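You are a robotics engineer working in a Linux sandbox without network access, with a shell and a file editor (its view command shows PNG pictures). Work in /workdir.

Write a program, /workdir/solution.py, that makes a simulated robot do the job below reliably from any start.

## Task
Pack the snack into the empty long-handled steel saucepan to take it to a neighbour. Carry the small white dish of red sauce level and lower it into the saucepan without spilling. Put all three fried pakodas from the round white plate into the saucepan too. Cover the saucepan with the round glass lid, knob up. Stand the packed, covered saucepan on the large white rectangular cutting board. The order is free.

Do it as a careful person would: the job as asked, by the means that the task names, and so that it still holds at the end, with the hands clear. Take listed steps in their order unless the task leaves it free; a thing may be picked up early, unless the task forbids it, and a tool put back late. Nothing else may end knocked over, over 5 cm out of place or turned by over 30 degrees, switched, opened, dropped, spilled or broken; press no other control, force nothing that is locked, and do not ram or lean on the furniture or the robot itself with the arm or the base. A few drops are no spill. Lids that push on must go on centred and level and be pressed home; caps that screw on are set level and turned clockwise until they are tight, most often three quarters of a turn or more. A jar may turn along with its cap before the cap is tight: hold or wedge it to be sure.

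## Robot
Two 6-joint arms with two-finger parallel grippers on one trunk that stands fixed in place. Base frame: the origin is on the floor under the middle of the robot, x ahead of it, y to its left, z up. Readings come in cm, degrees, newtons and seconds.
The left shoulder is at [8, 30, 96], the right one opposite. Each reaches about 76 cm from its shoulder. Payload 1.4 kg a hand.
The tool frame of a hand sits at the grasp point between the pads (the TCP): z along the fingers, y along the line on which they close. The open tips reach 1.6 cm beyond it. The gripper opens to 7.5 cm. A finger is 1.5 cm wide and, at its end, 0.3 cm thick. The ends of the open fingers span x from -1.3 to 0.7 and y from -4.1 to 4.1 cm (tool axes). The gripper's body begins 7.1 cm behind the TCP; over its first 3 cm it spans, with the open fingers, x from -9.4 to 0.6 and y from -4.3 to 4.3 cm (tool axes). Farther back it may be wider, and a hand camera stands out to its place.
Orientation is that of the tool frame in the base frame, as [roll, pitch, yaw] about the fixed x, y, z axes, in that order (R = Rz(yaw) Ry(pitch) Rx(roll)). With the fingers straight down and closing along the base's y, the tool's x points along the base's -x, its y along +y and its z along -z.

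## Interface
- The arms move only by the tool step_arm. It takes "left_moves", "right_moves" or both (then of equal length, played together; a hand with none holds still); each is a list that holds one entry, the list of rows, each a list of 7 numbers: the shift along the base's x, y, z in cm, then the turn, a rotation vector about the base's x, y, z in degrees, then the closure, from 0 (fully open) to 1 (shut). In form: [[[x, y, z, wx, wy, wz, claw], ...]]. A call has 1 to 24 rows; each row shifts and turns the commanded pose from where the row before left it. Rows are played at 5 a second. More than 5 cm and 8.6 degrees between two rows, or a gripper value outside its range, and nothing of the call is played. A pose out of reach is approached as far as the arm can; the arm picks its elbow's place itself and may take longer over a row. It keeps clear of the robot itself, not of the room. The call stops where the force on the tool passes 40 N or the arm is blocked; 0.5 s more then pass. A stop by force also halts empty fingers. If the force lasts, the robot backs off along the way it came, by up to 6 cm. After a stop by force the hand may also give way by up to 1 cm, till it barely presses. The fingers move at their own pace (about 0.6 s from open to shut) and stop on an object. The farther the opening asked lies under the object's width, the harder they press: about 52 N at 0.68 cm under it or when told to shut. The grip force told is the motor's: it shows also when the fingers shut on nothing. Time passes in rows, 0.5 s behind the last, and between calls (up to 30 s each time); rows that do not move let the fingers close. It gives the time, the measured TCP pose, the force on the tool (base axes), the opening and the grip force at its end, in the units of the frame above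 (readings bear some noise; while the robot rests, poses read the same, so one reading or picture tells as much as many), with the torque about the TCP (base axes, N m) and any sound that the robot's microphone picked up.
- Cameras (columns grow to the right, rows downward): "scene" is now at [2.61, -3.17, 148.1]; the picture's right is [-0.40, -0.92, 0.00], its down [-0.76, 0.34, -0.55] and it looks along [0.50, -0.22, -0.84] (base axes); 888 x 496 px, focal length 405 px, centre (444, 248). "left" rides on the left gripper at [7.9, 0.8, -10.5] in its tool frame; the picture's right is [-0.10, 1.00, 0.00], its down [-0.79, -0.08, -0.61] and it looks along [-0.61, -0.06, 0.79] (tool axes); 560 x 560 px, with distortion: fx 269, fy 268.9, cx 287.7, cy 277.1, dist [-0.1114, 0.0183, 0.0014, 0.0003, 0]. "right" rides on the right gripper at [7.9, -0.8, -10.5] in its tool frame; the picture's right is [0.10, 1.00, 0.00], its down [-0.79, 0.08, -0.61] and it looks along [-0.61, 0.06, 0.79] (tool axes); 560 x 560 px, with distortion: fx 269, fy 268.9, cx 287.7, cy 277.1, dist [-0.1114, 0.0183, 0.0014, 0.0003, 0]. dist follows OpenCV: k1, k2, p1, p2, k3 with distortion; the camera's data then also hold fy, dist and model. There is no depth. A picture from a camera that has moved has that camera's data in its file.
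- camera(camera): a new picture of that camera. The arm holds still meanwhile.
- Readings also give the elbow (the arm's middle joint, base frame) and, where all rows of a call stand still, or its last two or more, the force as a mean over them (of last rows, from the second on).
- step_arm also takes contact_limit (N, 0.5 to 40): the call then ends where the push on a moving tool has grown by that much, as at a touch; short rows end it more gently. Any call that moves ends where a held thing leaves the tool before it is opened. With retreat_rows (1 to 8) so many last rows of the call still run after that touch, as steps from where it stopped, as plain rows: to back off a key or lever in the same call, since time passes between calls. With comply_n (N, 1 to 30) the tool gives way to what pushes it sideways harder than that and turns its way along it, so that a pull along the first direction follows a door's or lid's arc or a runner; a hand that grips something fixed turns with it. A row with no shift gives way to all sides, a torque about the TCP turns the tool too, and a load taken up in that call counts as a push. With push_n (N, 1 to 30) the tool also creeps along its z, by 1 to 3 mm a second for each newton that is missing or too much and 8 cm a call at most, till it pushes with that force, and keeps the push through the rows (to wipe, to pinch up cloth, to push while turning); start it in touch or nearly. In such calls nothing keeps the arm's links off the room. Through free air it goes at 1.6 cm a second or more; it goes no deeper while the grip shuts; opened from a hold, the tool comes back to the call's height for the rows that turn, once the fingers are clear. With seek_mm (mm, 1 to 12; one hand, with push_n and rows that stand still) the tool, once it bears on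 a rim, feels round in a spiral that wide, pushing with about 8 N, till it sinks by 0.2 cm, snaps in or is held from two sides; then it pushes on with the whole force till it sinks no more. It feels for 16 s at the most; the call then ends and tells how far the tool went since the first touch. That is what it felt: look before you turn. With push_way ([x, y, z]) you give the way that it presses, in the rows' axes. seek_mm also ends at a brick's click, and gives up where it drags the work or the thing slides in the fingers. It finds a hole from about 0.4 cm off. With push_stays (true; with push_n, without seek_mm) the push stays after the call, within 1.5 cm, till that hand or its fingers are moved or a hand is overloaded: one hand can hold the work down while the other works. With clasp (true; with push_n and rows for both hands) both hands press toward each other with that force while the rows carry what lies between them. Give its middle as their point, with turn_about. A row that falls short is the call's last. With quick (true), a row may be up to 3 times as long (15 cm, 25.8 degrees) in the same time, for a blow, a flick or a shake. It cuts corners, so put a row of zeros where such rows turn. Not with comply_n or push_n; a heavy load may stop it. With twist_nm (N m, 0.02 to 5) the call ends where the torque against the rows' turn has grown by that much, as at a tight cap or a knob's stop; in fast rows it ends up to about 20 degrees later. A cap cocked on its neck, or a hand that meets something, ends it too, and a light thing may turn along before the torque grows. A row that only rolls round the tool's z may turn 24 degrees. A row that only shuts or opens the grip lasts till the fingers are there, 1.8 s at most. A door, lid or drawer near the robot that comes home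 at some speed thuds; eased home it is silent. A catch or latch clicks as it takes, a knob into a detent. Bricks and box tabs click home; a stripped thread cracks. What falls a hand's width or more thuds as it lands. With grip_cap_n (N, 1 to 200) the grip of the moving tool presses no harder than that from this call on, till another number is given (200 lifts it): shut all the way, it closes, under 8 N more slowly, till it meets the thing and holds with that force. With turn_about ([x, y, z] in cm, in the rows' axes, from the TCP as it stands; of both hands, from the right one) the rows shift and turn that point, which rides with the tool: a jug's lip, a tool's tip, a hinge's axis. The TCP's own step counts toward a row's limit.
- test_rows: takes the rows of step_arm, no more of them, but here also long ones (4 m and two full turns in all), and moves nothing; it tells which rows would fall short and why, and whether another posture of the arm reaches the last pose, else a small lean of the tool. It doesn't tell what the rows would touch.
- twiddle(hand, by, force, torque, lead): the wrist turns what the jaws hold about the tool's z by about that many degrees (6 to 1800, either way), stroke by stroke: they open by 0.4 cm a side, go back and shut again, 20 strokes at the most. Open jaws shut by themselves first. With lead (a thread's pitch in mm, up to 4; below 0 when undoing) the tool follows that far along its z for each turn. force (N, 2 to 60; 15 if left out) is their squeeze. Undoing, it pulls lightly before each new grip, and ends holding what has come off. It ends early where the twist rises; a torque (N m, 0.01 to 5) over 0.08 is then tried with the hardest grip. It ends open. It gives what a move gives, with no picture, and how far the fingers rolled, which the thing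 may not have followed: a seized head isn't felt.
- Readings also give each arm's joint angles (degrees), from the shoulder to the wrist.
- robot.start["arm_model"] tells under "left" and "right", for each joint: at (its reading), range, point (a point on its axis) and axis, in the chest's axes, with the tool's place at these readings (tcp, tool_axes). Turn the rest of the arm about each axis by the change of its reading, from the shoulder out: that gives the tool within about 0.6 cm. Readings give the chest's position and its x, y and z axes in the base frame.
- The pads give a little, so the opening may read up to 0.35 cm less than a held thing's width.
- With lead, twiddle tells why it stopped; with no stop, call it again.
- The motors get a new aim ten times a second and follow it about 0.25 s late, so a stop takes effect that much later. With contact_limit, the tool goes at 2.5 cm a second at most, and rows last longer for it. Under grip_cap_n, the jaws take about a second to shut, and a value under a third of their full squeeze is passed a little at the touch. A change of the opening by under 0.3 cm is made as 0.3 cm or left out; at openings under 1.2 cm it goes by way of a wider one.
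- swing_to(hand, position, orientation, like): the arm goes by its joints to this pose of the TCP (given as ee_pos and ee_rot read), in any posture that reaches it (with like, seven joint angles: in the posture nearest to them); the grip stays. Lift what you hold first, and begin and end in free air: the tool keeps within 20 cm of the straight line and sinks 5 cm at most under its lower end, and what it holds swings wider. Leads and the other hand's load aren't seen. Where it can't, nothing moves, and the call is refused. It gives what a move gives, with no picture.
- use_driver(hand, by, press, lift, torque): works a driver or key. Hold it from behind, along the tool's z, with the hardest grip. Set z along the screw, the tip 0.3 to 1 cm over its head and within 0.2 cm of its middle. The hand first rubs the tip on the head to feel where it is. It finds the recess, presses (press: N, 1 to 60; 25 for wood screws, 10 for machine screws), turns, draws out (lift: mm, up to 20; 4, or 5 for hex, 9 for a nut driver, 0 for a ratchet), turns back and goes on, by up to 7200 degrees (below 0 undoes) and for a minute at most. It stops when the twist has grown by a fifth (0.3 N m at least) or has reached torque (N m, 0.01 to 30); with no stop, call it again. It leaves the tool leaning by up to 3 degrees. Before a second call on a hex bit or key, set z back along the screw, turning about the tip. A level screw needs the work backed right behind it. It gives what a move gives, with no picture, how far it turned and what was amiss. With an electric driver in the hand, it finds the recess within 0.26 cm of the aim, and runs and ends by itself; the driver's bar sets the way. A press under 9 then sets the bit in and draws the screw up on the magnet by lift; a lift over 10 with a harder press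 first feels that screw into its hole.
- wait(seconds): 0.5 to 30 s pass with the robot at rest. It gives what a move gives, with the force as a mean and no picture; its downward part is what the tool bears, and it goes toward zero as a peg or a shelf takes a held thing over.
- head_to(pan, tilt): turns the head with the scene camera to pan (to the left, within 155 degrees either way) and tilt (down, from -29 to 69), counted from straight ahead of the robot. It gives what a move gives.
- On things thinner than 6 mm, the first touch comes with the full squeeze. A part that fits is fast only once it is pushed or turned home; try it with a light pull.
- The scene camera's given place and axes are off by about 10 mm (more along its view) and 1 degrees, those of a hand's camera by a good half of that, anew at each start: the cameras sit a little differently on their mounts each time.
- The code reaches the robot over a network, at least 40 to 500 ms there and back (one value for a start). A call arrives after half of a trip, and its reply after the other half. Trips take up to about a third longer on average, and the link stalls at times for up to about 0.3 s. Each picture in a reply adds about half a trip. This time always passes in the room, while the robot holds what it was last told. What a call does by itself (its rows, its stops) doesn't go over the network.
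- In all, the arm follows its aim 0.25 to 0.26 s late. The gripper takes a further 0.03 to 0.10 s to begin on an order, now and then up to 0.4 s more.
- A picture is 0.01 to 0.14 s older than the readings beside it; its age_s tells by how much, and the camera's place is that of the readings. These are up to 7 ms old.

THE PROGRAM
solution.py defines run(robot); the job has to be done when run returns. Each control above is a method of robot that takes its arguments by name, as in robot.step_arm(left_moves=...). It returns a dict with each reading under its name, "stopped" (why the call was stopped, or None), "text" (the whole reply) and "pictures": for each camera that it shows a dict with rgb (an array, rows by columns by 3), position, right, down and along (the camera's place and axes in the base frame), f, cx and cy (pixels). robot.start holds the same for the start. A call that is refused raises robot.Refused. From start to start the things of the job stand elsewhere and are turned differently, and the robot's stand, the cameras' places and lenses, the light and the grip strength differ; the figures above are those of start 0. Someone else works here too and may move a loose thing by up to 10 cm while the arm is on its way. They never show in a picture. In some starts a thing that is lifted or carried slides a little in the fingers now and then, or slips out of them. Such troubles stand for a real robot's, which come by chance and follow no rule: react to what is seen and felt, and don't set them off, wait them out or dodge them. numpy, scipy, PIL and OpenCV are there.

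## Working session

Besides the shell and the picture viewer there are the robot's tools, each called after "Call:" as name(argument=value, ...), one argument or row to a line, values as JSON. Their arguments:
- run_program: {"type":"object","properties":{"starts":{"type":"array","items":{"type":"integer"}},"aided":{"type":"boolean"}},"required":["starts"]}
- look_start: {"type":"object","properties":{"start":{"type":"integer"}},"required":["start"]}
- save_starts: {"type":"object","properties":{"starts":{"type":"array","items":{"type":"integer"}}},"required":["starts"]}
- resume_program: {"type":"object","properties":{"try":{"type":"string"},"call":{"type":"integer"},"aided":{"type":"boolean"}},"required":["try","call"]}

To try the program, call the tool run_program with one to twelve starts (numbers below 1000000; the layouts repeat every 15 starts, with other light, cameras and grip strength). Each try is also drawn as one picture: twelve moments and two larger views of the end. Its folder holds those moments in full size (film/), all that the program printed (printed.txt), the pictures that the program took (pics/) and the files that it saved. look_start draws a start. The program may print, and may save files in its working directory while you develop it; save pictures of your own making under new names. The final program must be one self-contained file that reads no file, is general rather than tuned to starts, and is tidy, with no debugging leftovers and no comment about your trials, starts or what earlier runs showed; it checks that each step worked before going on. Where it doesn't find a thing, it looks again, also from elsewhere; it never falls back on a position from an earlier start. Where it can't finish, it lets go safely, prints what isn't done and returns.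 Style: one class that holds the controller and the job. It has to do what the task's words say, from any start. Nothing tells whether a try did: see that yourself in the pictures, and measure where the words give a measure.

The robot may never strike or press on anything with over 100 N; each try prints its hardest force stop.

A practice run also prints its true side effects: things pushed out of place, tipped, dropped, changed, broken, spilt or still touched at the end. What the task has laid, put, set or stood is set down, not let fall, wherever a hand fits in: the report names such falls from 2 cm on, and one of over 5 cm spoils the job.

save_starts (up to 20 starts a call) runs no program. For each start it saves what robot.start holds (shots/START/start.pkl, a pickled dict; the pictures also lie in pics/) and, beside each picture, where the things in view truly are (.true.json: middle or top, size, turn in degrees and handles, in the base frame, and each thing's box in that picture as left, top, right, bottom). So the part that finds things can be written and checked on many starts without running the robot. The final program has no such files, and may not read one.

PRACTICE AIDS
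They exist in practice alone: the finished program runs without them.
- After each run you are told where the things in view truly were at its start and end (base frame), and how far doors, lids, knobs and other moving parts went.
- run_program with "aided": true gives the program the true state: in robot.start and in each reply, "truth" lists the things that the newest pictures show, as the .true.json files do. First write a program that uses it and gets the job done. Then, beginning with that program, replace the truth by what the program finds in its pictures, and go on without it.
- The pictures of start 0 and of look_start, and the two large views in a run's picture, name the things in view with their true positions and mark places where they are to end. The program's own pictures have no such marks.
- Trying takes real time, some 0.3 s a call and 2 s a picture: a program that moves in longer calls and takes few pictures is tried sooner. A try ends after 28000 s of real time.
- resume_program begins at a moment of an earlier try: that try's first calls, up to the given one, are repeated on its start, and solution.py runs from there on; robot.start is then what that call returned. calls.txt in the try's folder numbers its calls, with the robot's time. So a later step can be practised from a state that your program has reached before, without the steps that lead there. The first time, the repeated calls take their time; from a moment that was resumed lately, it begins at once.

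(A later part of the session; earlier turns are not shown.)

```bash
cd /workdir/dev; cat p5_job.py
```

```text
    # ------------------------------------------------------------------------ taking and setting down

    def grasps(self, hand, name):
        """The best grasp of each kind that a hand has of a thing."""
        middle = self.place_of(name)
        radial, swings = self.radial(hand, middle), degrees(-50, 50, 10)
        kinds = len(swings)
        if name == "pakoda":
            tilt, roll, swing = grid(degrees(4, 34, 6), degrees(-100, 100, 20), swings)
            rots = leaning(radial + swing, tilt, roll)
            rise = fingertip_rise(hand_points(GRIPS[name].gap, self.mount[hand], 2.0), rots, 0.1)
            positions = middle - rots @ PAKODA_IN_HAND + np.outer(rise, UP)
            liking = -np.abs(tilt - 10 * DEG) - 2 * np.abs(rots[:, 2, 1]) - 2 * rise
        elif name == "lid":
            tilt, swing = grid(degrees(46, 64, 3), swings)
            rots = leaning(radial + swing, tilt)
            positions, liking = middle + KNOB_OVER_RIM * UP - 0.4 * rots[:, :, 2], -np.abs(tilt - 50 * DEG)
        else:
            tilts, liked = (degrees(23, 56, 3), 26 * DEG) if name == "dish" else (degrees(45, 65, 5), 50 * DEG)
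            side, tilt, swing = grid([1, -1], tilts, swings)
            positions, rots = pinch_pose(name, middle, radial + swing, side, tilt)
            liking, kinds = -3 * np.abs(tilt - liked), kinds if name == "dish" else 1
        grip = GRIPS[name]
        places, poses = self.as_it_lies(name, positions, rots)
        scores = self.rate(hand, [(places + grip.height * UP, poses), (places, poses)], liking - 0.4 * np.abs(swing),
                           hand_points(grip.gap, self.mount[hand], 1.2), self.obstacles("knob" if name == "lid" else name),
                           0.9 if name == "pakoda" else 1.8).reshape(-1, kinds)
        best = (scores.argmax(axis=1) + kinds * np.arange(len(scores)))[np.isfinite(scores.max(axis=1))]
        if not len(best):
            raise Setback(f"the {hand} hand can't get at the {name}")
        return SimpleNamespace(middle=middle, positions=positions[best], rots=rots[best], scores=scores.ravel()[best])

    def plan_carry(self, hand, name, spots, liking, support, entry=None, grasps=None):
        """The best way to take a thing and set it down level at one of the spots, or None.

        The liking is given for each spot, or for each spot and each of the turns in TURNS.
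        """
        grasps = grasps or (self.held.grasp if self.held else self.grasps(hand, name))
        shapes = np.array([thing_points(name, self.handle + angle) for angle in TURNS])
        room = clearance(spots[:, None, None] + shapes, self.obstacles("counter", "floors", *support, *self.parts(name)))
        liking = np.where(room > 0.1, liking - 2 * np.maximum(GRIPS[name].room - room, 0) ** 2 - 0.1 * np.abs(TURNS), -np.inf)
        spot, angle = np.nonzero(np.isfinite(liking))
        grasp, pair = grid(np.arange(len(grasps.scores)), np.arange(len(spot)))
        spot, angle = spot[pair], angle[pair]
        if not len(spot):
            return None
        positions, rots = carried(grasps.positions[grasp], grasps.rots[grasp], grasps.middle, spots[spot], TURNS[angle])
        keys, tight = [positions + GRIPS[name].hover * UP, positions], name == "dish" and "pan" in support
        if entry is not None:
            keys.insert(0, positions + entry - spots[spot])
        scores = self.rate(hand, [(key, rots) for key in keys], grasps.scores[grasp] + liking[spot, angle],
                           hand_points(GRIPS[name].parting, self.mount[hand], 0.8 if tight else 2.0),
                           self.obstacles(*self.parts(name)), 0.9 if tight else 1.8)
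        best = scores.argmax()
        if np.isinf(scores[best]):
            return None
        return SimpleNamespace(score=scores[best], middle=grasps.middle, position=grasps.positions[grasp[best]],
                               rot=grasps.rots[grasp[best]], spot=spots[spot[best]],
                               keys=[(key[best], rots[best]) for key in keys])

    def take(self, hand, name, planner):
        """Look at a thing, grasp it as the planner says and lift it."""
        grip = GRIPS[name]
        self.park(*set(HANDS) - {hand})
        self.claw[hand] = 1 - grip.gap / 7.5
        for attempt in range(4):
            was = self.place_of(name)
            self.look_at(hand, name, needed(planner(), name).rot)
            plan = needed(planner(), name)
            position, rot = self.as_it_lies(name, plan.position, plan.rot)
            above = position + grip.height * UP, rot
            self.travel(hand, *above)
            self.move(hand, *above, within=0.45)
            place = self.check_place(hand, name)
            if place is None and attempt and flat(plan.middle - was) < 1:
                place = plan.middle
            if place is not None and flat(place - plan.middle) < 1.5:
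                break
        else:
            raise Setback(f"the {name} doesn't stay where it is")
        position = position + place - plan.middle
        self.way_out[hand] = [above]
        if self.move(hand, position, rot, pace=0.9, within=0.25) > 0.9:
            raise Setback(f"the hand met something on its way to the {name}")
        middle, aim = (place - at_height(position, self.pose(hand)[0][2])) @ rot, self.read_pose(hand)
        self.set_gap(hand, 0, grip.force)
        if not grip.widths[0] < self.gap(hand) < grip.widths[1]:
            self.set_gap(hand, grip.gap)
            raise Setback(f"the fingers missed the {name}")
        grasp = SimpleNamespace(middle=place, positions=(place - plan.rot @ middle)[None], rots=plan.rot[None],
                                scores=np.zeros(1))
        self.held = SimpleNamespace(hand=hand, name=name, width=self.gap(hand), aim=aim, middle=middle, grasp=grasp,
                                    points=middle + thing_points(name, self.handle) @ plan.rot)
        self.way_out[hand] = ()
        self.lift()

    def lift(self):
        """Raise what is held clear of its support."""
        name, grip = self.held.name, GRIPS[self.held.name]
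        if self.move(self.held.hand, *self.over_start(), pace=0.8, within=grip.within + 0.4) > 0.6 * grip.hover:
            raise Setback(f"the {name} doesn't come up")

    def set_down(self, planner, target=None):
        """Carry what is held to where the planner says, lower it, let go and rise."""
        hand, name = self.held.hand, self.held.name
        grip, steady = GRIPS[name], False
        for _ in range(4):
            plan = needed(planner(), name)
            self.travel(hand, *plan.keys[0])
            self.move(hand, *plan.keys[0], pace=1.0, within=grip.within)
            was = self.rim(target or name)
            place = self.check_place(hand, target) if target else was
            if place is None and steady:
                place = was
            if place is None:
                self.travel(hand, *self.over_start())
                if self.sight(self.picture("scene"), target) is None:
                    raise Setback(f"the {target} isn't where it was")
                steady = flat(self.rim(target) - was) < 1
            elif flat(place - was) < 1.5:
                break
        else:
            raise Setback(f"the {target} doesn't stay where it is")
        keys = [(position + place - was, rot) for position, rot in plan.keys]
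        for count, key in enumerate(keys[1:]):
            self.way_out[hand] = keys[count::-1]
            short = self.move(hand, *key, pace=1.0) if name == "pakoda" or key is not keys[-1] else self.land(*key)
            if short > grip.slide:
                raise Setback(f"the {name} met something on its way down")
        self.let_go()
        self.withdraw(hand)

    def over_start(self):
        """The pose in which the loaded hand was just after lifting."""
        return self.held.grasp.positions[0] + GRIPS[self.held.name].hover * UP, self.held.grasp.rots[0]

    def land(self, position, rot):
        """Lower what is held to a pose and hand its weight over to what lies below, so that the
        soft arm neither presses nor springs back on letting go. Gives how far it stays above."""
        hand = self.held.hand
        for _ in range(3):
            if SHIFTED not in self.play({hand: self.rows_through(hand, [(position, rot)], 0.7)}):
                break
        goal = self.as_read(hand, position, rot)
        for _ in range(3):
            before = self.read_pose(hand)[0][2]
            eased = at_height(goal[0], before - 0.3), goal[1]
            self.play({hand: straight_rows(self.held.aim, eased, 0.8) + [np.zeros(6)]})
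            if before - self.read_pose(hand)[0][2] < 0.4:
                return self.pose(hand)[0][2] - position[2]
            if self.pose(hand)[0][2] < position[2] - 2:
                break
        raise Setback(f"nothing bears the {self.held.name}")

    def let_go(self):
        hand, name = self.held.hand, self.held.name
        if name in ("pan", "lid"):
            tcp, tool = self.pose(hand)
            self.way_out[hand] = [(tcp + GRIPS[name].height * UP, tool)]
        self.note_release()
        self.set_gap(hand, self.gap(hand) + GRIPS[name].parting)

    def resting(self, name, places, base):
        """Where a thing's rim is when it stands at places on a support of this height."""
        places = np.atleast_2d(places)
        return np.c_[places[:, :2], np.full(len(places), self.counter + base + RIMS[name][1])]

    # ------------------------------------------------------------------------ the job

    def bring_pan_near(self):
        """Unless it stands so already, stand the saucepan where the left hand can work deep inside it."""
        def liking(spots, handles):
            away = np.abs(wrap(handles - self.radial("left", spots)[:, None] + 65 * DEG))
            return (-0.5 * np.maximum(self.distance("left", spots) - PACKING_DISTANCE, 0)[:, None] ** 2
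                    - 8 * np.maximum(away - 55 * DEG, 0) ** 2)

        def planner():
            pan = self.rim("pan")
            nearest = min(pan[0], self.rim("lid")[0] - 0.5, self.rim("plate")[0] - 1.5)
            spots = np.stack(grid(nearest + np.arange(0, 9, 1.5), np.arange(-15, 25, 1.0)), 1)
            spots = self.resting("pan", spots, 0)
            spots = spots[np.abs(self.distance("left", spots) - PACKING_DISTANCE) < 4]
            merit = liking(spots, self.handle + TURNS) - 0.03 * flat(spots - pan)[:, None]
            return self.plan_carry("right", "pan", spots, merit, ())

        if liking(self.rim("pan")[None], np.array([self.handle])).item() < -2.5:
            self.take("right", "pan", planner)
            self.set_down(planner)

    def plan_insertion(self, grasps=None):
        """The best way to stand the dish in the saucepan, to one side as the left arm sees it."""
        pan = self.rim("pan")
        radial = self.radial("left", pan)
        angle, radius = grid(degrees(-175, 180, 10), [2.7, 3.1])
        spots = self.resting("dish", pan + radius[:, None] * heading(radial + angle), self.base["pan"] + PAN_FLOOR)
        liking = -2 * np.abs(np.abs(angle) - 85 * DEG) * (len(self.packed) < 3) + 0.6 * (radius - 3)
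        entry = pan + (RIMS["dish"][1] + 1.2) * UP - 1.5 * heading(radial)
        return self.plan_carry("left", "dish", spots, liking[:, None], ("pan",), entry, grasps)

    def dish_spot(self):
        """Where in the saucepan the dish stands or is going to stand."""
        if self.in_pan(self.rim("dish")):
            return self.rim("dish")
        side, tilt = grid([1, -1], degrees(23, 29, 3))
        positions, rots = pinch_pose("dish", np.zeros(3), np.full(len(side), self.radial("left", self.rim("pan"))), side, tilt)
        grasps = SimpleNamespace(middle=np.zeros(3), positions=positions, rots=rots, scores=np.zeros(len(side)))
        return needed(self.plan_insertion(grasps), "dish").spot

    def plan_slot(self):
        """The best way to lay a pakoda in the saucepan. The side away from the dish's spot is
        filled from as near to the left shoulder as the hand gets."""
        pan = self.rim("pan")
        radial = self.radial("left", pan)
        angle, radius = grid(degrees(-135, 135, 7.5), [3.8, 4.5, 5.2])
        slots = self.pakoda_level(pan) + radius[:, None] * heading(radial + angle)
        room = np.min([flat(slots - self.dish_spot()) - 2.5] + [flat(slots - place) for place in self.packed], axis=0)
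        room -= 2 * PAKODA_RADIUS
        slot, swing, tilt, roll = grid(np.flatnonzero(room > -0.8), degrees(-80, 80, 20), degrees(4, 36, 8),
                                       degrees(-120, 120, 15))
        if not len(slot):
            return None
        rots = leaning(radial + swing, tilt, roll)
        body = hand_points((self.held.width if self.held else 3.4) + GRIPS["pakoda"].parting, self.mount["left"], 0.8)
        fall = np.maximum(fingertip_rise(body, rots, 0.2), 0.2)
        positions = slots[slot] + np.outer(fall, UP) - rots @ PAKODA_IN_HAND
        entry = pan + (PAKODA_MIDDLE + 2.0) * UP - 1.5 * heading(radial) - rots @ PAKODA_IN_HAND
        liking = 2 * np.abs(angle[slot]) - 3 * np.maximum(0.6 - room[slot], 0) ** 2 + 0.4 * radius[slot] - fall
        keys = [entry, positions + GRIPS["pakoda"].hover * UP, positions]
        obstacles = self.obstacles("pakoda", "packed") + [upright(place, 0.6, place[2] + 0.4) for place in self.packed]
        scores = self.rate("left", [(key, rots) for key in keys], liking, body, obstacles, 0.9)
        best = scores.argmax()
        if np.isinf(scores[best]):
            return None
        return SimpleNamespace(keys=[(key[best], rots[best]) for key in keys])

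    def pack_pakodas(self):
        def planner():
            grasps = self.grasps("left", "pakoda")
            best = (grasps.scores - 0.8 * length(turn_between(grasps.rots, slot.keys[0][1]))).argmax()
            return SimpleNamespace(middle=grasps.middle, position=grasps.positions[best], rot=grasps.rots[best])

        self.bring_pan_near()
        self.park("right")
        for _ in range(PAKODAS + 2):
            self.look_into_pan("left")
            counts = len(self.packed), self.delivered
            if min(counts) >= PAKODAS:
                return
            if not self.loose:
                self.see_loose(self.look_at("left", "plate"))
            if not self.loose and max(counts) >= PAKODAS:
                return
            if not self.loose:
                raise Setback("a pakoda is missing")
            self.loose.sort(key=lambda place: self.distance("left", place))
            slot = needed(self.plan_slot(), "pakoda")
            self.take("left", "pakoda", planner)
            self.set_down(self.plan_slot, "pan")
            self.delivered += 1
        raise Setback("the pakodas aren't all in the saucepan")

    def pack_dish(self):
        """Lower the dish into the saucepan. Where the hand can't take it steeply enough for that,
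        the dish first goes onto the empty plate, which is nearer."""
        def to_plate():
            spots = self.resting("dish", self.rim("plate"), PLATE_FLOOR)
            return self.plan_carry("left", "dish", spots, np.zeros((1, 1)), ("plate",))

        if not self.in_pan(self.rim("dish")):
            self.bring_pan_near()
            direct = self.plan_insertion()
            if (direct is None or direct.score < -2.5) and flat(self.rim("dish") - self.rim("plate")) > 4:
                self.take("left", "dish", to_plate)
                self.set_down(to_plate, "plate")
            self.take("left", "dish", self.plan_insertion)
            self.set_down(self.plan_insertion, "pan")
        view = self.look_into_pan("left")
        if self.find(view, "dish") is None or not self.in_pan(self.rim("dish")):
            raise Setback("the dish doesn't show in the saucepan")

    def stand_on_board(self):
        def planner():
            deep, wide = self.board_axes()
            back, aside = grid(np.arange(-4.8, 0.1, 0.6), np.arange(-9, 9.1, 1.5))
            spots = self.resting("pan", self.rim("board") + np.outer(back, deep) + np.outer(aside, wide), RIMS["board"][1])
            liking = (-0.6 * np.maximum(10.5 - self.on_board(spots), 0) ** 2
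                      - 0.25 * np.maximum(self.distance("right", spots) - 60, 0) ** 2)
            handles = self.handle + TURNS
            under_hand = np.maximum(np.abs(wrap(handles - self.radial("right", spots)[:, None])) - 140 * DEG, 0)
            overhang = np.maximum(4.5 - self.on_board(spots[:, None] + RIMS["pan"][0] * heading(handles)), 0)
            return self.plan_carry("right", "pan", spots, liking[:, None] - 4 * under_hand - 0.3 * overhang ** 2, ("board",))

        if self.on_board(self.rim("pan")) < 7.4:
            self.take("right", "pan", planner)
            self.set_down(planner, "board")
        self.look_at("right", "pan")
        if self.on_board(self.rim("pan")) < 7.4:
            raise Setback("the saucepan doesn't stand on the board")

    def cover(self):
        """Lay the lid on the saucepan; lift and shift it again until it lies level in its seat."""
        def planner():
            seat = self.lid_seat()
            radial = self.radial("right", seat)
            beside = 0 if self.covered else 3 * heading(radial) + 10 * heading(radial + np.pi / 2)
            return self.plan_carry("right", "lid", seat[None], np.zeros((1, 1)), ("pan", "handle"), seat + 4 * UP - beside)

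        if not self.covered:
            position, rot = needed(planner(), "lid").keys[-1]
            self.travel("right", position + 5 * UP - 3 * heading(self.radial("right", position)), rot)
            self.sight(self.picture("right"), "pan")
        for _ in range(5):
            if self.covered:
                self.look_at("right", "lid")
                if not self.tilt["lid"].any() and flat(self.rim("lid") - self.rim("pan")) < 1.6:
                    return
            target = None if self.covered else "pan"
            self.take("right", "lid", planner)
            self.set_down(planner, target)
        raise Setback("the lid doesn't lie in its seat")

    def put_back(self):
        """Set down what is held where it was taken."""
        if self.held:
            hand, grasp = self.held.hand, self.held.grasp
            self.travel(hand, *self.over_start())
            self.move(hand, *self.over_start(), pace=1.0, within=GRIPS[self.held.name].within)
            self.way_out[hand] = [self.over_start()]
            self.land(grasp.positions[0], grasp.rots[0])
            self.let_go()

    def put_down_here(self):
        """Lower what is held straight onto whatever lies below it."""
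        if self.held:
            tcp, tool = self.pose(self.held.hand)
            lowest = placed(self.held.points, tcp, tool)[:, 2].min()
            floor = self.counter + self.support(self.held.name, tcp + tool @ self.held.middle)
            self.way_out[self.held.hand] = [(tcp, tool)]
            self.land(tcp - (lowest - floor) * UP, tool)
            self.let_go()

    def recover(self):
        """Put back what is held, clear the view and look at everything anew."""
        self.put_back()
        self.park(*HANDS)
        self.survey()

    def attempt(self, step, *arguments):
        """Do a step and tell whether it worked."""
        try:
            step(*arguments)
            return True
        except (Setback, self.robot.Refused) as setback:
            print("Setback:", setback)
            return False

    def do_job(self):
        steps = [(self.prepare, "readying the hands"), (self.survey, "finding the things"),
                 (self.calibrate, "measuring the arms"), (self.pack_pakodas, "putting the pakodas into the saucepan"),
                 (self.pack_dish, "lowering the dish into the saucepan"),
                 (self.stand_on_board, "standing the saucepan on the board"), (self.cover, "covering the saucepan")]
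        setbacks, in_order = 0, True
        while steps and setbacks < MOST_SETBACKS:
            if in_order or not self.known("board"):
                in_order = self.attempt(steps[0][0])
                steps = steps[in_order:]
            else:
                in_order = self.attempt(self.recover)
            setbacks += not in_order
        self.attempt(self.put_back)
        self.attempt(self.put_down_here)
        for hand in self.mount:
            self.attempt(self.park, hand)
        print("Not done: " + "; ".join(label for _, label in steps) if steps else "The job is done.")
```

```bash
cd /workdir/dev; cat p1c_pics.py; cat devtail.py
```

```text
# ---------------------------------------------------------------------------- pictures

def read_picture(picture):
    """A picture with its camera's data, and images in which the sauce and the batter stand out bright."""
    rgb = cv2.GaussianBlur(picture["rgb"].astype(np.float32), (0, 0), 0.8)
    grey = rgb.mean(axis=2)
    white = np.percentile(grey, 98)
    cast = np.median(rgb[(grey > 0.7 * white) & (grey <= 0.95 * white)], axis=0)
    red, green, blue = np.moveaxis(rgb * cast.mean() / cast, 2, 0)
    sauce = 150 * np.maximum(red - green - np.maximum(green - blue, 0), 0) / (red + 40)
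    batter = (np.minimum(red, green) - blue - np.maximum(red - 1.25 * green, 0)) / (green + 40)
    return SimpleNamespace(rgb=picture["rgb"], grey=grey, white=white, hidden=np.zeros(grey.shape, bool),
                           coloured={"dish": sauce, "pakoda": batter},
                           position=np.array(picture["position"], float),
                           axes=nearest_rotation([picture[k] for k in ("right", "down", "along")]),
                           focal=np.array([picture["f"], picture.get("fy", picture["f"])], float),
                           centre=np.array([picture["cx"], picture["cy"]], float),
                           lens=np.array(picture.get("dist", np.zeros(5)), float))


def to_pixels(view, points):
    """Pixels of points given in the camera's own axes."""
    depth = np.maximum(points[..., 2], 1e-2)
    x, y = points[..., 0] / depth, points[..., 1] / depth
    k1, k2, p1, p2, k3 = view.lens
    r2 = np.minimum(x * x + y * y, 4.0)
    gain = 1 + r2 * (k1 + r2 * (k2 + r2 * k3))
    return view.centre + view.focal * np.stack([x * gain + 2 * p1 * x * y + p2 * (r2 + 2 * x * x),
                                                y * gain + 2 * p2 * x * y + p1 * (r2 + 2 * y * y)], -1)


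def project(view, points):
    return to_pixels(view, (points - view.position) @ view.axes.T)


def visible(view, pixels):
    size = np.array(view.grey.shape[::-1])
    index = np.clip(pixels, 0, size - 1).round().astype(int)
    inside = ((pixels > 2) & (pixels < size - 3)).all(axis=-1)
    return inside & ~view.hidden[index[..., 1], index[..., 0]]


def sample(image, pixels):
    return map_coordinates(image, [pixels[..., 1], pixels[..., 0]], order=1, mode="nearest")


def plan_view(view, name, middle, half, cell):
    """A thing's image as seen from straight above, on the level plane through a point."""
    count = next_fast_len(int(2 * half / cell))
    steps = (np.arange(count) - count / 2) * cell
    points = middle + np.stack(np.meshgrid(steps, steps, [0.0], indexing="ij"), -1)[:, :, 0]
    pixels = project(view, points)
    image = cv2.remap(view.coloured.get(name, view.grey), np.clip(pixels, -9, 2000).astype(np.float32), None,
                      cv2.INTER_LINEAR, borderMode=cv2.BORDER_REPLICATE)
    return SimpleNamespace(points=points, image=image, cell=cell, seen=visible(view, pixels))


def silhouette(name, eye, yaw=0.0):
    """The anticlockwise outline of a thing seen from a point, both relative to the middle of its rim.
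    For the dish it is the outline of the sauce, as far as the rim leaves that in view."""
    if name == "board":
        sides = heading(yaw + np.repeat(np.arange(4), 18) * np.pi / 2)
        out, along = np.repeat(np.tile([BOARD_SIZE, BOARD_SIZE[::-1]], (2, 1)), 18, axis=0).T[..., None] / 2
        points = sides * out + np.cross(UP, sides) * (along - 2) * np.tile(np.linspace(-1, 1, 18), 4)[:, None]
        return points - RIMS[name][1] * UP * (((eye - points) * sides).sum(axis=1) > 0)[:, None]
    if name == "dish":
        points = circle(SAUCE_RADIUS) - SAUCE_DEPTH * UP
        points = points + (eye - points) * SAUCE_DEPTH / (max(eye[2], 0.5) + SAUCE_DEPTH)
        return points * np.minimum(1, DISH_INSIDE / flat(points))[:, None]
    return circle(RIMS[name][0])


def outline_responses(plan, outlines):
    """For each outline, how well the edges of a plan view run along it when it lies at each cell."""
    down, across = np.gradient(cv2.GaussianBlur(plan.image, (0, 0), 0.25 / plan.cell), plan.cell)
    spectrum = fft2((down + 1j * across) ** 2 * plan.seen / (down ** 2 + across ** 2 + 20 ** 2))
    responses = []
    for outline in outlines:
        normals = -np.exp(2j * bearing(np.roll(outline, -1, axis=0) - np.roll(outline, 1, axis=0)))
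        kernel = np.zeros(spectrum.shape, np.complex64)
        np.add.at(kernel, tuple(np.round(outline[:, :2] / plan.cell).astype(int).T), normals / len(outline))
        responses.append(ifft2(spectrum * fft2(kernel).conj()).real)
    return np.array(responses)


def peaks(response, spacing, least):
    """The cells of a response's local maxima, the highest first."""
    cells = np.argwhere((response == maximum_filter(response, spacing)) & (response > least))
    return [tuple(cell) for cell in cells[np.argsort(-response[tuple(cells.T)])]]


def find_edges(view, name, pixels, units, span):
    """For each point of an outline: its outward normal, as long as its unit, the offset of the
    nearby edge from bright to dark along it, whether that edge is clear, and whether the place
    is in view. Before something white, steel may be the darker side."""
    tangent = np.roll(pixels, -1, axis=0) - np.roll(pixels, 1, axis=0)
    normal = np.stack([-tangent[:, 1], tangent[:, 0]], 1) * (units / (flat(tangent) + 1e-9))[:, None]
    offsets = np.arange(-span, span + 0.01, 0.5)
    line = pixels[:, None] + offsets[:, None] * normal[:, None]
    image = view.coloured.get(name, view.grey)
    step = sample(image, line - 0.75 * normal[:, None]) - sample(image, line + 0.75 * normal[:, None])
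    if name in ("pan", "lid"):
        beyond = np.min([sample(image, line + out * normal[:, None]) for out in (1.5, 4, 7)], axis=0)
        step = np.where(beyond > 0.62 * view.white, np.abs(step), step)
    best = (step * (1 - 0.3 * (offsets / span) ** 2)).argmax(axis=1)
    inner = np.clip(best, 1, len(offsets) - 2)
    before, at, after = (step[np.arange(len(pixels)), inner + k] for k in (-1, 0, 1))
    offset = offsets[inner] + 0.25 * np.clip((before - after) / (before - 2 * at + after - 1e-9), -2, 2)
    in_view = visible(view, line).all(axis=1)
    return normal, offset, in_view & (at > 5) & (best == inner), in_view


def fit_outline(view, name, outline, guess, mean, cov, free, spans):
    """Fit the free values of a state with a Gaussian prior, so that outline(state), a closed row
    of points in camera axes, lies on the picture's edges. Offsets count in pixels or, close to
    the camera, in larger units."""
    state = guess.copy()
    for span in spans:
        points = outline(state)
        pixels, units = to_pixels(view, points), np.clip(20 / length(points), 1, 2.5)
        normal, offset, clear, in_view = find_edges(view, name, pixels, units, span)
        slopes = np.zeros((len(pixels), len(state)))
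        for k in free:
            nudged = state.copy()
            nudged[k] += 1e-4
            slopes[:, k] = ((to_pixels(view, outline(nudged)) - pixels) * normal).sum(axis=1) / units ** 2 / 1e-4
        rest, prior = offset, np.linalg.inv(cov)
        for scale in (span / 2, span / 3, span / 4, span / 5):
            weight = clear / (1 + (rest / scale) ** 2) ** 2 / max(1.0, span / 3) ** 2
            information = prior + slopes.T @ (weight[:, None] * slopes)
            step = np.linalg.solve(information, slopes.T @ (weight * offset) + prior @ (mean - state))
            rest = offset - slopes @ step
        state = state + step
    on_edge = clear & (np.abs(rest) < 1.2)
    return SimpleNamespace(state=state, cov=np.linalg.inv(information), support=on_edge.mean(),
                           match=on_edge.sum() / max(in_view.sum(), 1))


def fit_band(view, name, middle):
    """How the lid or the dish lies near a place, from both edges of its rim: the first three values
    of the fit are its shift, the other two its tilt about x and y."""
    inner, edges = (circle(GLASS_RADIUS, 60) + 0.1 * UP, "lid") if name == "lid" else (circle(DISH_INSIDE, 60), "plate")
    band = np.vstack([circle(RIMS[name][0], 60), inner[::-1]])
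    cov = np.diag(np.square([2, 2, 0.6, 10 * DEG, 10 * DEG]))

    def outline(state):
        return (placed(band, middle + state[:3], turn(np.r_[state[3:], 0])) - view.position) @ view.axes.T

    poses = (0.4, 0, 0), (0.4, 0.3, 7), (1.1, 0.4, 6), (1.6, 0.4, 9), (2.4, 0.6, 14), (3.5, 0.7, 0)
    guesses = [np.r_[miss * way[:2], rise, tilt * DEG * np.cross(way, UP)[:2]]
               for way in circle(1, 8) for miss, rise, tilt in poses]
    fits = [fit_outline(view, edges, outline, guess, np.zeros(5), cov, range(5), (10, 6, 4, 3)) for guess in guesses]
    return max(fits, key=lambda fit: fit.support)


def looks_like(view, name, rim):
    """Whether what lies inside a rim at this place looks like the thing of that name."""
    def inside(image, *shares, rise=0.0):
        pixels = project(view, rim + rise * UP + np.vstack([circle(RIMS[name][0] * share, 36) for share in shares]))
        pixels = pixels[visible(view, pixels)]
        return sample(image, pixels) if len(pixels) > 10 else np.array([np.nan])

    if name == "dish":
        return np.percentile(inside(view.coloured[name], 0.2, 0.4, 0.6), 70) > 35
    if name == "lid":
        return np.median(inside(view.grey, 0.05, 0.1, rise=KNOB_OVER_RIM)) < 0.45 * view.white
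    low, middle = np.percentile(inside(view.grey, 0.45, 0.6, 0.75, 0.82), [20, 50]) / view.white
    if name == "pan":
        return low < 0.7 and middle > 0.2 and np.percentile(inside(view.coloured["pakoda"], 0.3, 0.6, 0.8), 70) < 2 * BATTER
    return low > 0.6


def handle_scores(view, rim):
    """For each whole degree round the saucepan, how clearly a pair of edges runs outward there."""
    angles, radii = degrees(0, 359, 1), np.linspace(11, HANDLE_END - 1.5, 24)[:, None, None]
    line = rim + radii * heading(angles) - np.interp(radii, *HANDLE_PROFILE) * UP
    offsets = np.arange(0.6, 1.7, 0.25)[:, None, None, None]
    edges, shown = [], True
    for side in (-1, 1):
        pixels = project(view, line + offsets * heading(angles + side * np.pi / 2))
        grey = sample(view.grey, pixels).reshape(len(offsets), 4, -1, len(angles))
        step = np.abs(np.median(grey[2:] - grey[:-2], axis=2)).max(axis=0)
        edges.append(step / (step + 12))
        shown = shown & visible(view, pixels).reshape(grey.shape).all(axis=(0, 2))
    return gaussian_filter1d(((np.minimum(*edges) - 0.35) * shown).mean(axis=0), 1.0, mode="wrap")


def find_pakodas(view, middle, radius):
    """The middles of the pakodas that lie within a radius of a point, at that point's height."""
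    plan = plan_view(view, "pakoda", middle, radius + 4, 0.15)
    batter = ((plan.image > BATTER) & plan.seen).astype(np.uint8)
    batter = cv2.morphologyEx(batter, cv2.MORPH_CLOSE, cv2.getStructuringElement(cv2.MORPH_ELLIPSE, (5, 5)))
    thickness = plan.cell * cv2.GaussianBlur(cv2.distanceTransform(batter, cv2.DIST_L2, 5), (0, 0), 1.5)
    cores = []
    for cell in peaks(thickness, int(1.6 / plan.cell), 0.75):
        if all(flat(plan.points[cell] - other) > 2.3 for other in cores):
            cores.append(plan.points[cell])
    if not cores:
        return []
    points, colours = plan.points[batter > 0], plan.image[batter > 0]
    distances = flat(points - np.array(cores)[:, None])
    blobs = (distances == distances.min(axis=0)) & (distances < 2.3)
    found = [points[blob].mean(axis=0) for blob in blobs if colours[blob].mean() > 1.5 * BATTER]
    return [place for place in found if flat(place - middle) < radius]


def gripper_outline(view):
    """The dark gripper against a bright background: its mask and its contour."""
    large = cv2.resize(view.rgb.max(axis=2).astype(np.float32), None, fx=4, fy=4, interpolation=cv2.INTER_CUBIC)
    dark = cv2.morphologyEx((large < 100).astype(np.uint8), cv2.MORPH_OPEN, np.ones((7, 7)))
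    labels = cv2.connectedComponents(dark)[1]
    body = (labels == labels[int(0.9 * len(labels)), labels.shape[1] // 2]).astype(np.uint8)
    contour = max(cv2.findContours(body, cv2.RETR_EXTERNAL, cv2.CHAIN_APPROX_NONE)[0], key=len)
    return body[2::4, 2::4], contour[:, 0] / 4 - 0.375


def fit_mount(view, side, gap, position, axes):
    """The hand camera's true place and axes in the tool frame, from the corners of the fingers."""
    corners = (FINGER_CORNERS + np.outer(FINGER_SIDES, [0, gap / 2, 0])) * [1, side, 1]
    ways = np.array([[0, -1], [0, -1], [1, 0], [-1, 0], [-0.7, -0.7]]) * [side, 1]
    contour = gripper_outline(view)[1]

    def expected(x):
        return to_pixels(view, (corners - position - x[:3] @ axes) @ (turn(x[3:]) @ axes).T)

    x = np.zeros(6)
    for windows in ([45, 45, 70, 70, 0], [12, 12, 20, 20, 14]):
        found, weight = expected(x), np.zeros((5, 1))
        for k, window in enumerate(windows):
            near = contour[flat(contour - found[k]) < window]
            if len(near):
                reach = near @ ways[k]
                found[k], weight[k] = near[reach > reach.max() - 0.6].mean(axis=0), 2 if k < 2 else 1
        fit = least_squares(lambda x: np.r_[(weight * (expected(x) - found)).ravel(),
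                                            x / [0.35, 0.35, 0.8, 0.007, 0.007, 0.007]], x, loss="soft_l1")
        x = fit.x
    good = weight.all() and np.sort(np.abs(fit.fun[:10]))[-3] < 1.5
    return SimpleNamespace(position=position + x[:3] @ axes, axes=turn(x[3:]) @ axes, good=good)



import pickle,builtins,traceback,time,copy,zlib
np.set_printoptions(precision=2,suppress=True,linewidth=200)
_out=open('out.txt','w')
def print(*a): builtins.print(*a,file=_out,flush=True)
NAMES={'pan':'saucepan','dish':'dip dish','plate':'side plate','lid':'saucepan lid','board':'plastic board','pakoda':'pakoda'}
class Spy:
    def __init__(s,robot):
        s.robot=robot;s.start=robot.start;s.Refused=robot.Refused;s.log=[];s.moves=[];s.wall=[];s.last=robot.start;s.tag='';s.truth={};s.calls=0;s.owner=None;s.note(robot.start)
    def note(s,r):
        fresh={}
        for t in r.get('truth') or []: fresh.setdefault(t['name'],[]).append(t)
        s.truth.update(fresh);s.fresh=fresh
    def __getattr__(s,name):
        def call(**kw):
            t0=time.time();r=getattr(s.robot,name)(**kw);s.calls+=1;s.note(r);s.wall.append((name,time.time()-t0,r.get('time_s')))
            if name=='camera':
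                c=kw['camera'];o=s.owner
                tag='/'.join(f.name for f in traceback.extract_stack()[:-1] if hasattr(SnackPacker,f.name) and f.name not in('picture','do_job','look','attempt'))
                tag='/'.join(dict.fromkeys(tag.split('/')))
                s.log.append(dict(tag=tag,call=s.calls,cam=c,pic=r['pictures'][c],read={k:v for k,v in s.last.items() if k not in('pictures','truth')},truth=r.get('truth'),state=o.state.copy(),cov=o.cov.copy(),base=dict(o.base),
                    extra=copy.deepcopy({k:v for k,v in vars(o).items() if k not in('robot','spy','arm','mount','reading','state','cov','base')})))
                print(f'  pic {len(s.log)-1} [{s.calls} {s.last["time_s"]}s] {c} {tag}')
            elif 'time_s' in r:
                s.last=r;s.moves.append(dict(call=s.calls,name=name,kw=kw,read={k:v for k,v in r.items() if k!='pictures'}))
                for l in r['text'].split('\n'):
                    if 'reach' in l or 'sound' in l or 'hear' in l: print('   !',s.calls,l)
                if r['stopped']: print('   STOP',s.calls,r['stopped'])
            return r
        return call
class Dev(SnackPacker):
    def __init__(s,robot):
        s.spy=Spy(robot);s.spy.owner=s;SnackPacker.__init__(s,s.spy)
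    def say(s,h,t=''):
        r=s.reading;print(f'[{s.spy.calls} {r["time_s"]}s]',t,h,s.pose(h)[0],'gap',r[h+'_finger_gap'],'grip',r[h+'_grasp_force'],'F',r.get(h+'_mean force',r[h+'_contact_force']))
    def true(s,n,near=None):
        T=s.spy.truth.get(NAMES[n])
        if not T: return None
        t=min(T,key=lambda t:flat(np.array(t['centre'])-(near if near is not None else 0)));c=np.array(t['centre'])
        if n=='pan': c=c-8.3*heading(t['yaw']*DEG)
        return c,t
    def tell(s,n,est=None,t0=''):
        x=s.true(n,est)
        if x is None: print('     ',t0,n,'est',est);return
        c,t=x;print('     ',t0,n,'true',c,'yaw',t['yaw'],'tilt',t['tilt'],t['foot_top_z'],'' if NAMES[n] in s.spy.fresh else '(old)','' if est is None else f'err {(est-c)[:2]}')
    def sight(s,view,name,*a,**k):
        r=SnackPacker.sight(s,view,name,*a,**k)
        if r is None: s.tell(name,s.rim(name),'NOT SEEN')
        else: s.tell(name,r,'seen')
        return r
    def see_pakodas(s,view,known,middle,radius):
        r=SnackPacker.see_pakodas(s,view,known,middle,radius)
        print('      pakodas',len(r),*[f'{p} err {(p-s.true("pakoda",p)[0])[:2] if s.true("pakoda",p) else ""}' for p in r])
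        return r
    def move(s,h,p,R,**k):
        r=SnackPacker.move(s,h,p,R,**k);s.say(h,f'move short {r:.2f} rot {length(turn_between(s.pose(h)[1],R))/DEG:.1f}')
        if s.held: s.tell(s.held.name,None if s.held.name!='pakoda' else s.pose(h)[0])
        return r
    def set_gap(s,h,*a,**k):
        SnackPacker.set_gap(s,h,*a,**k);s.say(h,f'gap {a}')
    def take(s,h,n,*a,**k):
        print(f'== take {n} {h}');s.before_take(n);SnackPacker.take(s,h,n,*a,**k)
    def lift(s):
        h,n=s.held.hand,s.held.name
        if n!='pakoda': s.picture(h)
        SnackPacker.lift(s)
        if n!='pakoda': s.picture(h)
        if n=='pan': s.picture('scene')
    def sight_cover(s,view):
        r=SnackPacker.sight_cover(s,view);print('   COVER',r,'tilt',s.tilt["lid"]/DEG,'base',s.base['lid']-s.base['pan'],'off',s.rim('lid')-s.rim('pan'));s.tell('lid',s.rim('lid'));s.tell('pan',s.rim('pan'));return r
    def sight_dish(s,view):
        r=SnackPacker.sight_dish(s,view)
        if s.tilt['dish'].any(): print('   LEAN',s.tilt['dish']/DEG);s.tell('dish',r)
        return r
    def before_take(s,n): pass
    def land(s,p,R):
        r=SnackPacker.land(s,p,R);s.say(s.held.hand,f'landed {r:.2f} {(s.pose(s.held.hand)[0]-p)}');s.tell(s.held.name);return r
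    def let_go(s):
        n,h=s.held.name,s.held.hand;SnackPacker.let_go(s);s.tell(n,s.pose(h)[0] if n=='pakoda' else s.rim(n),'let go')
    def set_down(s,*a,**k):
        n=s.held.name;print(f'== set_down {n}',a[1:]);return SnackPacker.set_down(s,*a,**k)
    def save(s):
        for m in s.mount.values(): m.view=SimpleNamespace(**{k:v for k,v in vars(m.view).items() if k not in('fits','fit')})
        pickle.dump(dict(start=s.spy.start,log=s.spy.log,moves=s.spy.moves,wall=s.spy.wall,mount=s.mount,end={k:v for k,v in vars(s).items() if k not in('robot','spy')}),open('log.pkl','wb'))
def run(robot):
    b=Dev(robot);t=time.process_time()
    try: main(b)
    except Exception: print(traceback.format_exc());builtins.print('EXC')
    finally:
        print('END',b.reading['time_s'],'calls',b.spy.calls,'pics',len(b.spy.log),'cpu',time.process_time()-t);b.save()
```

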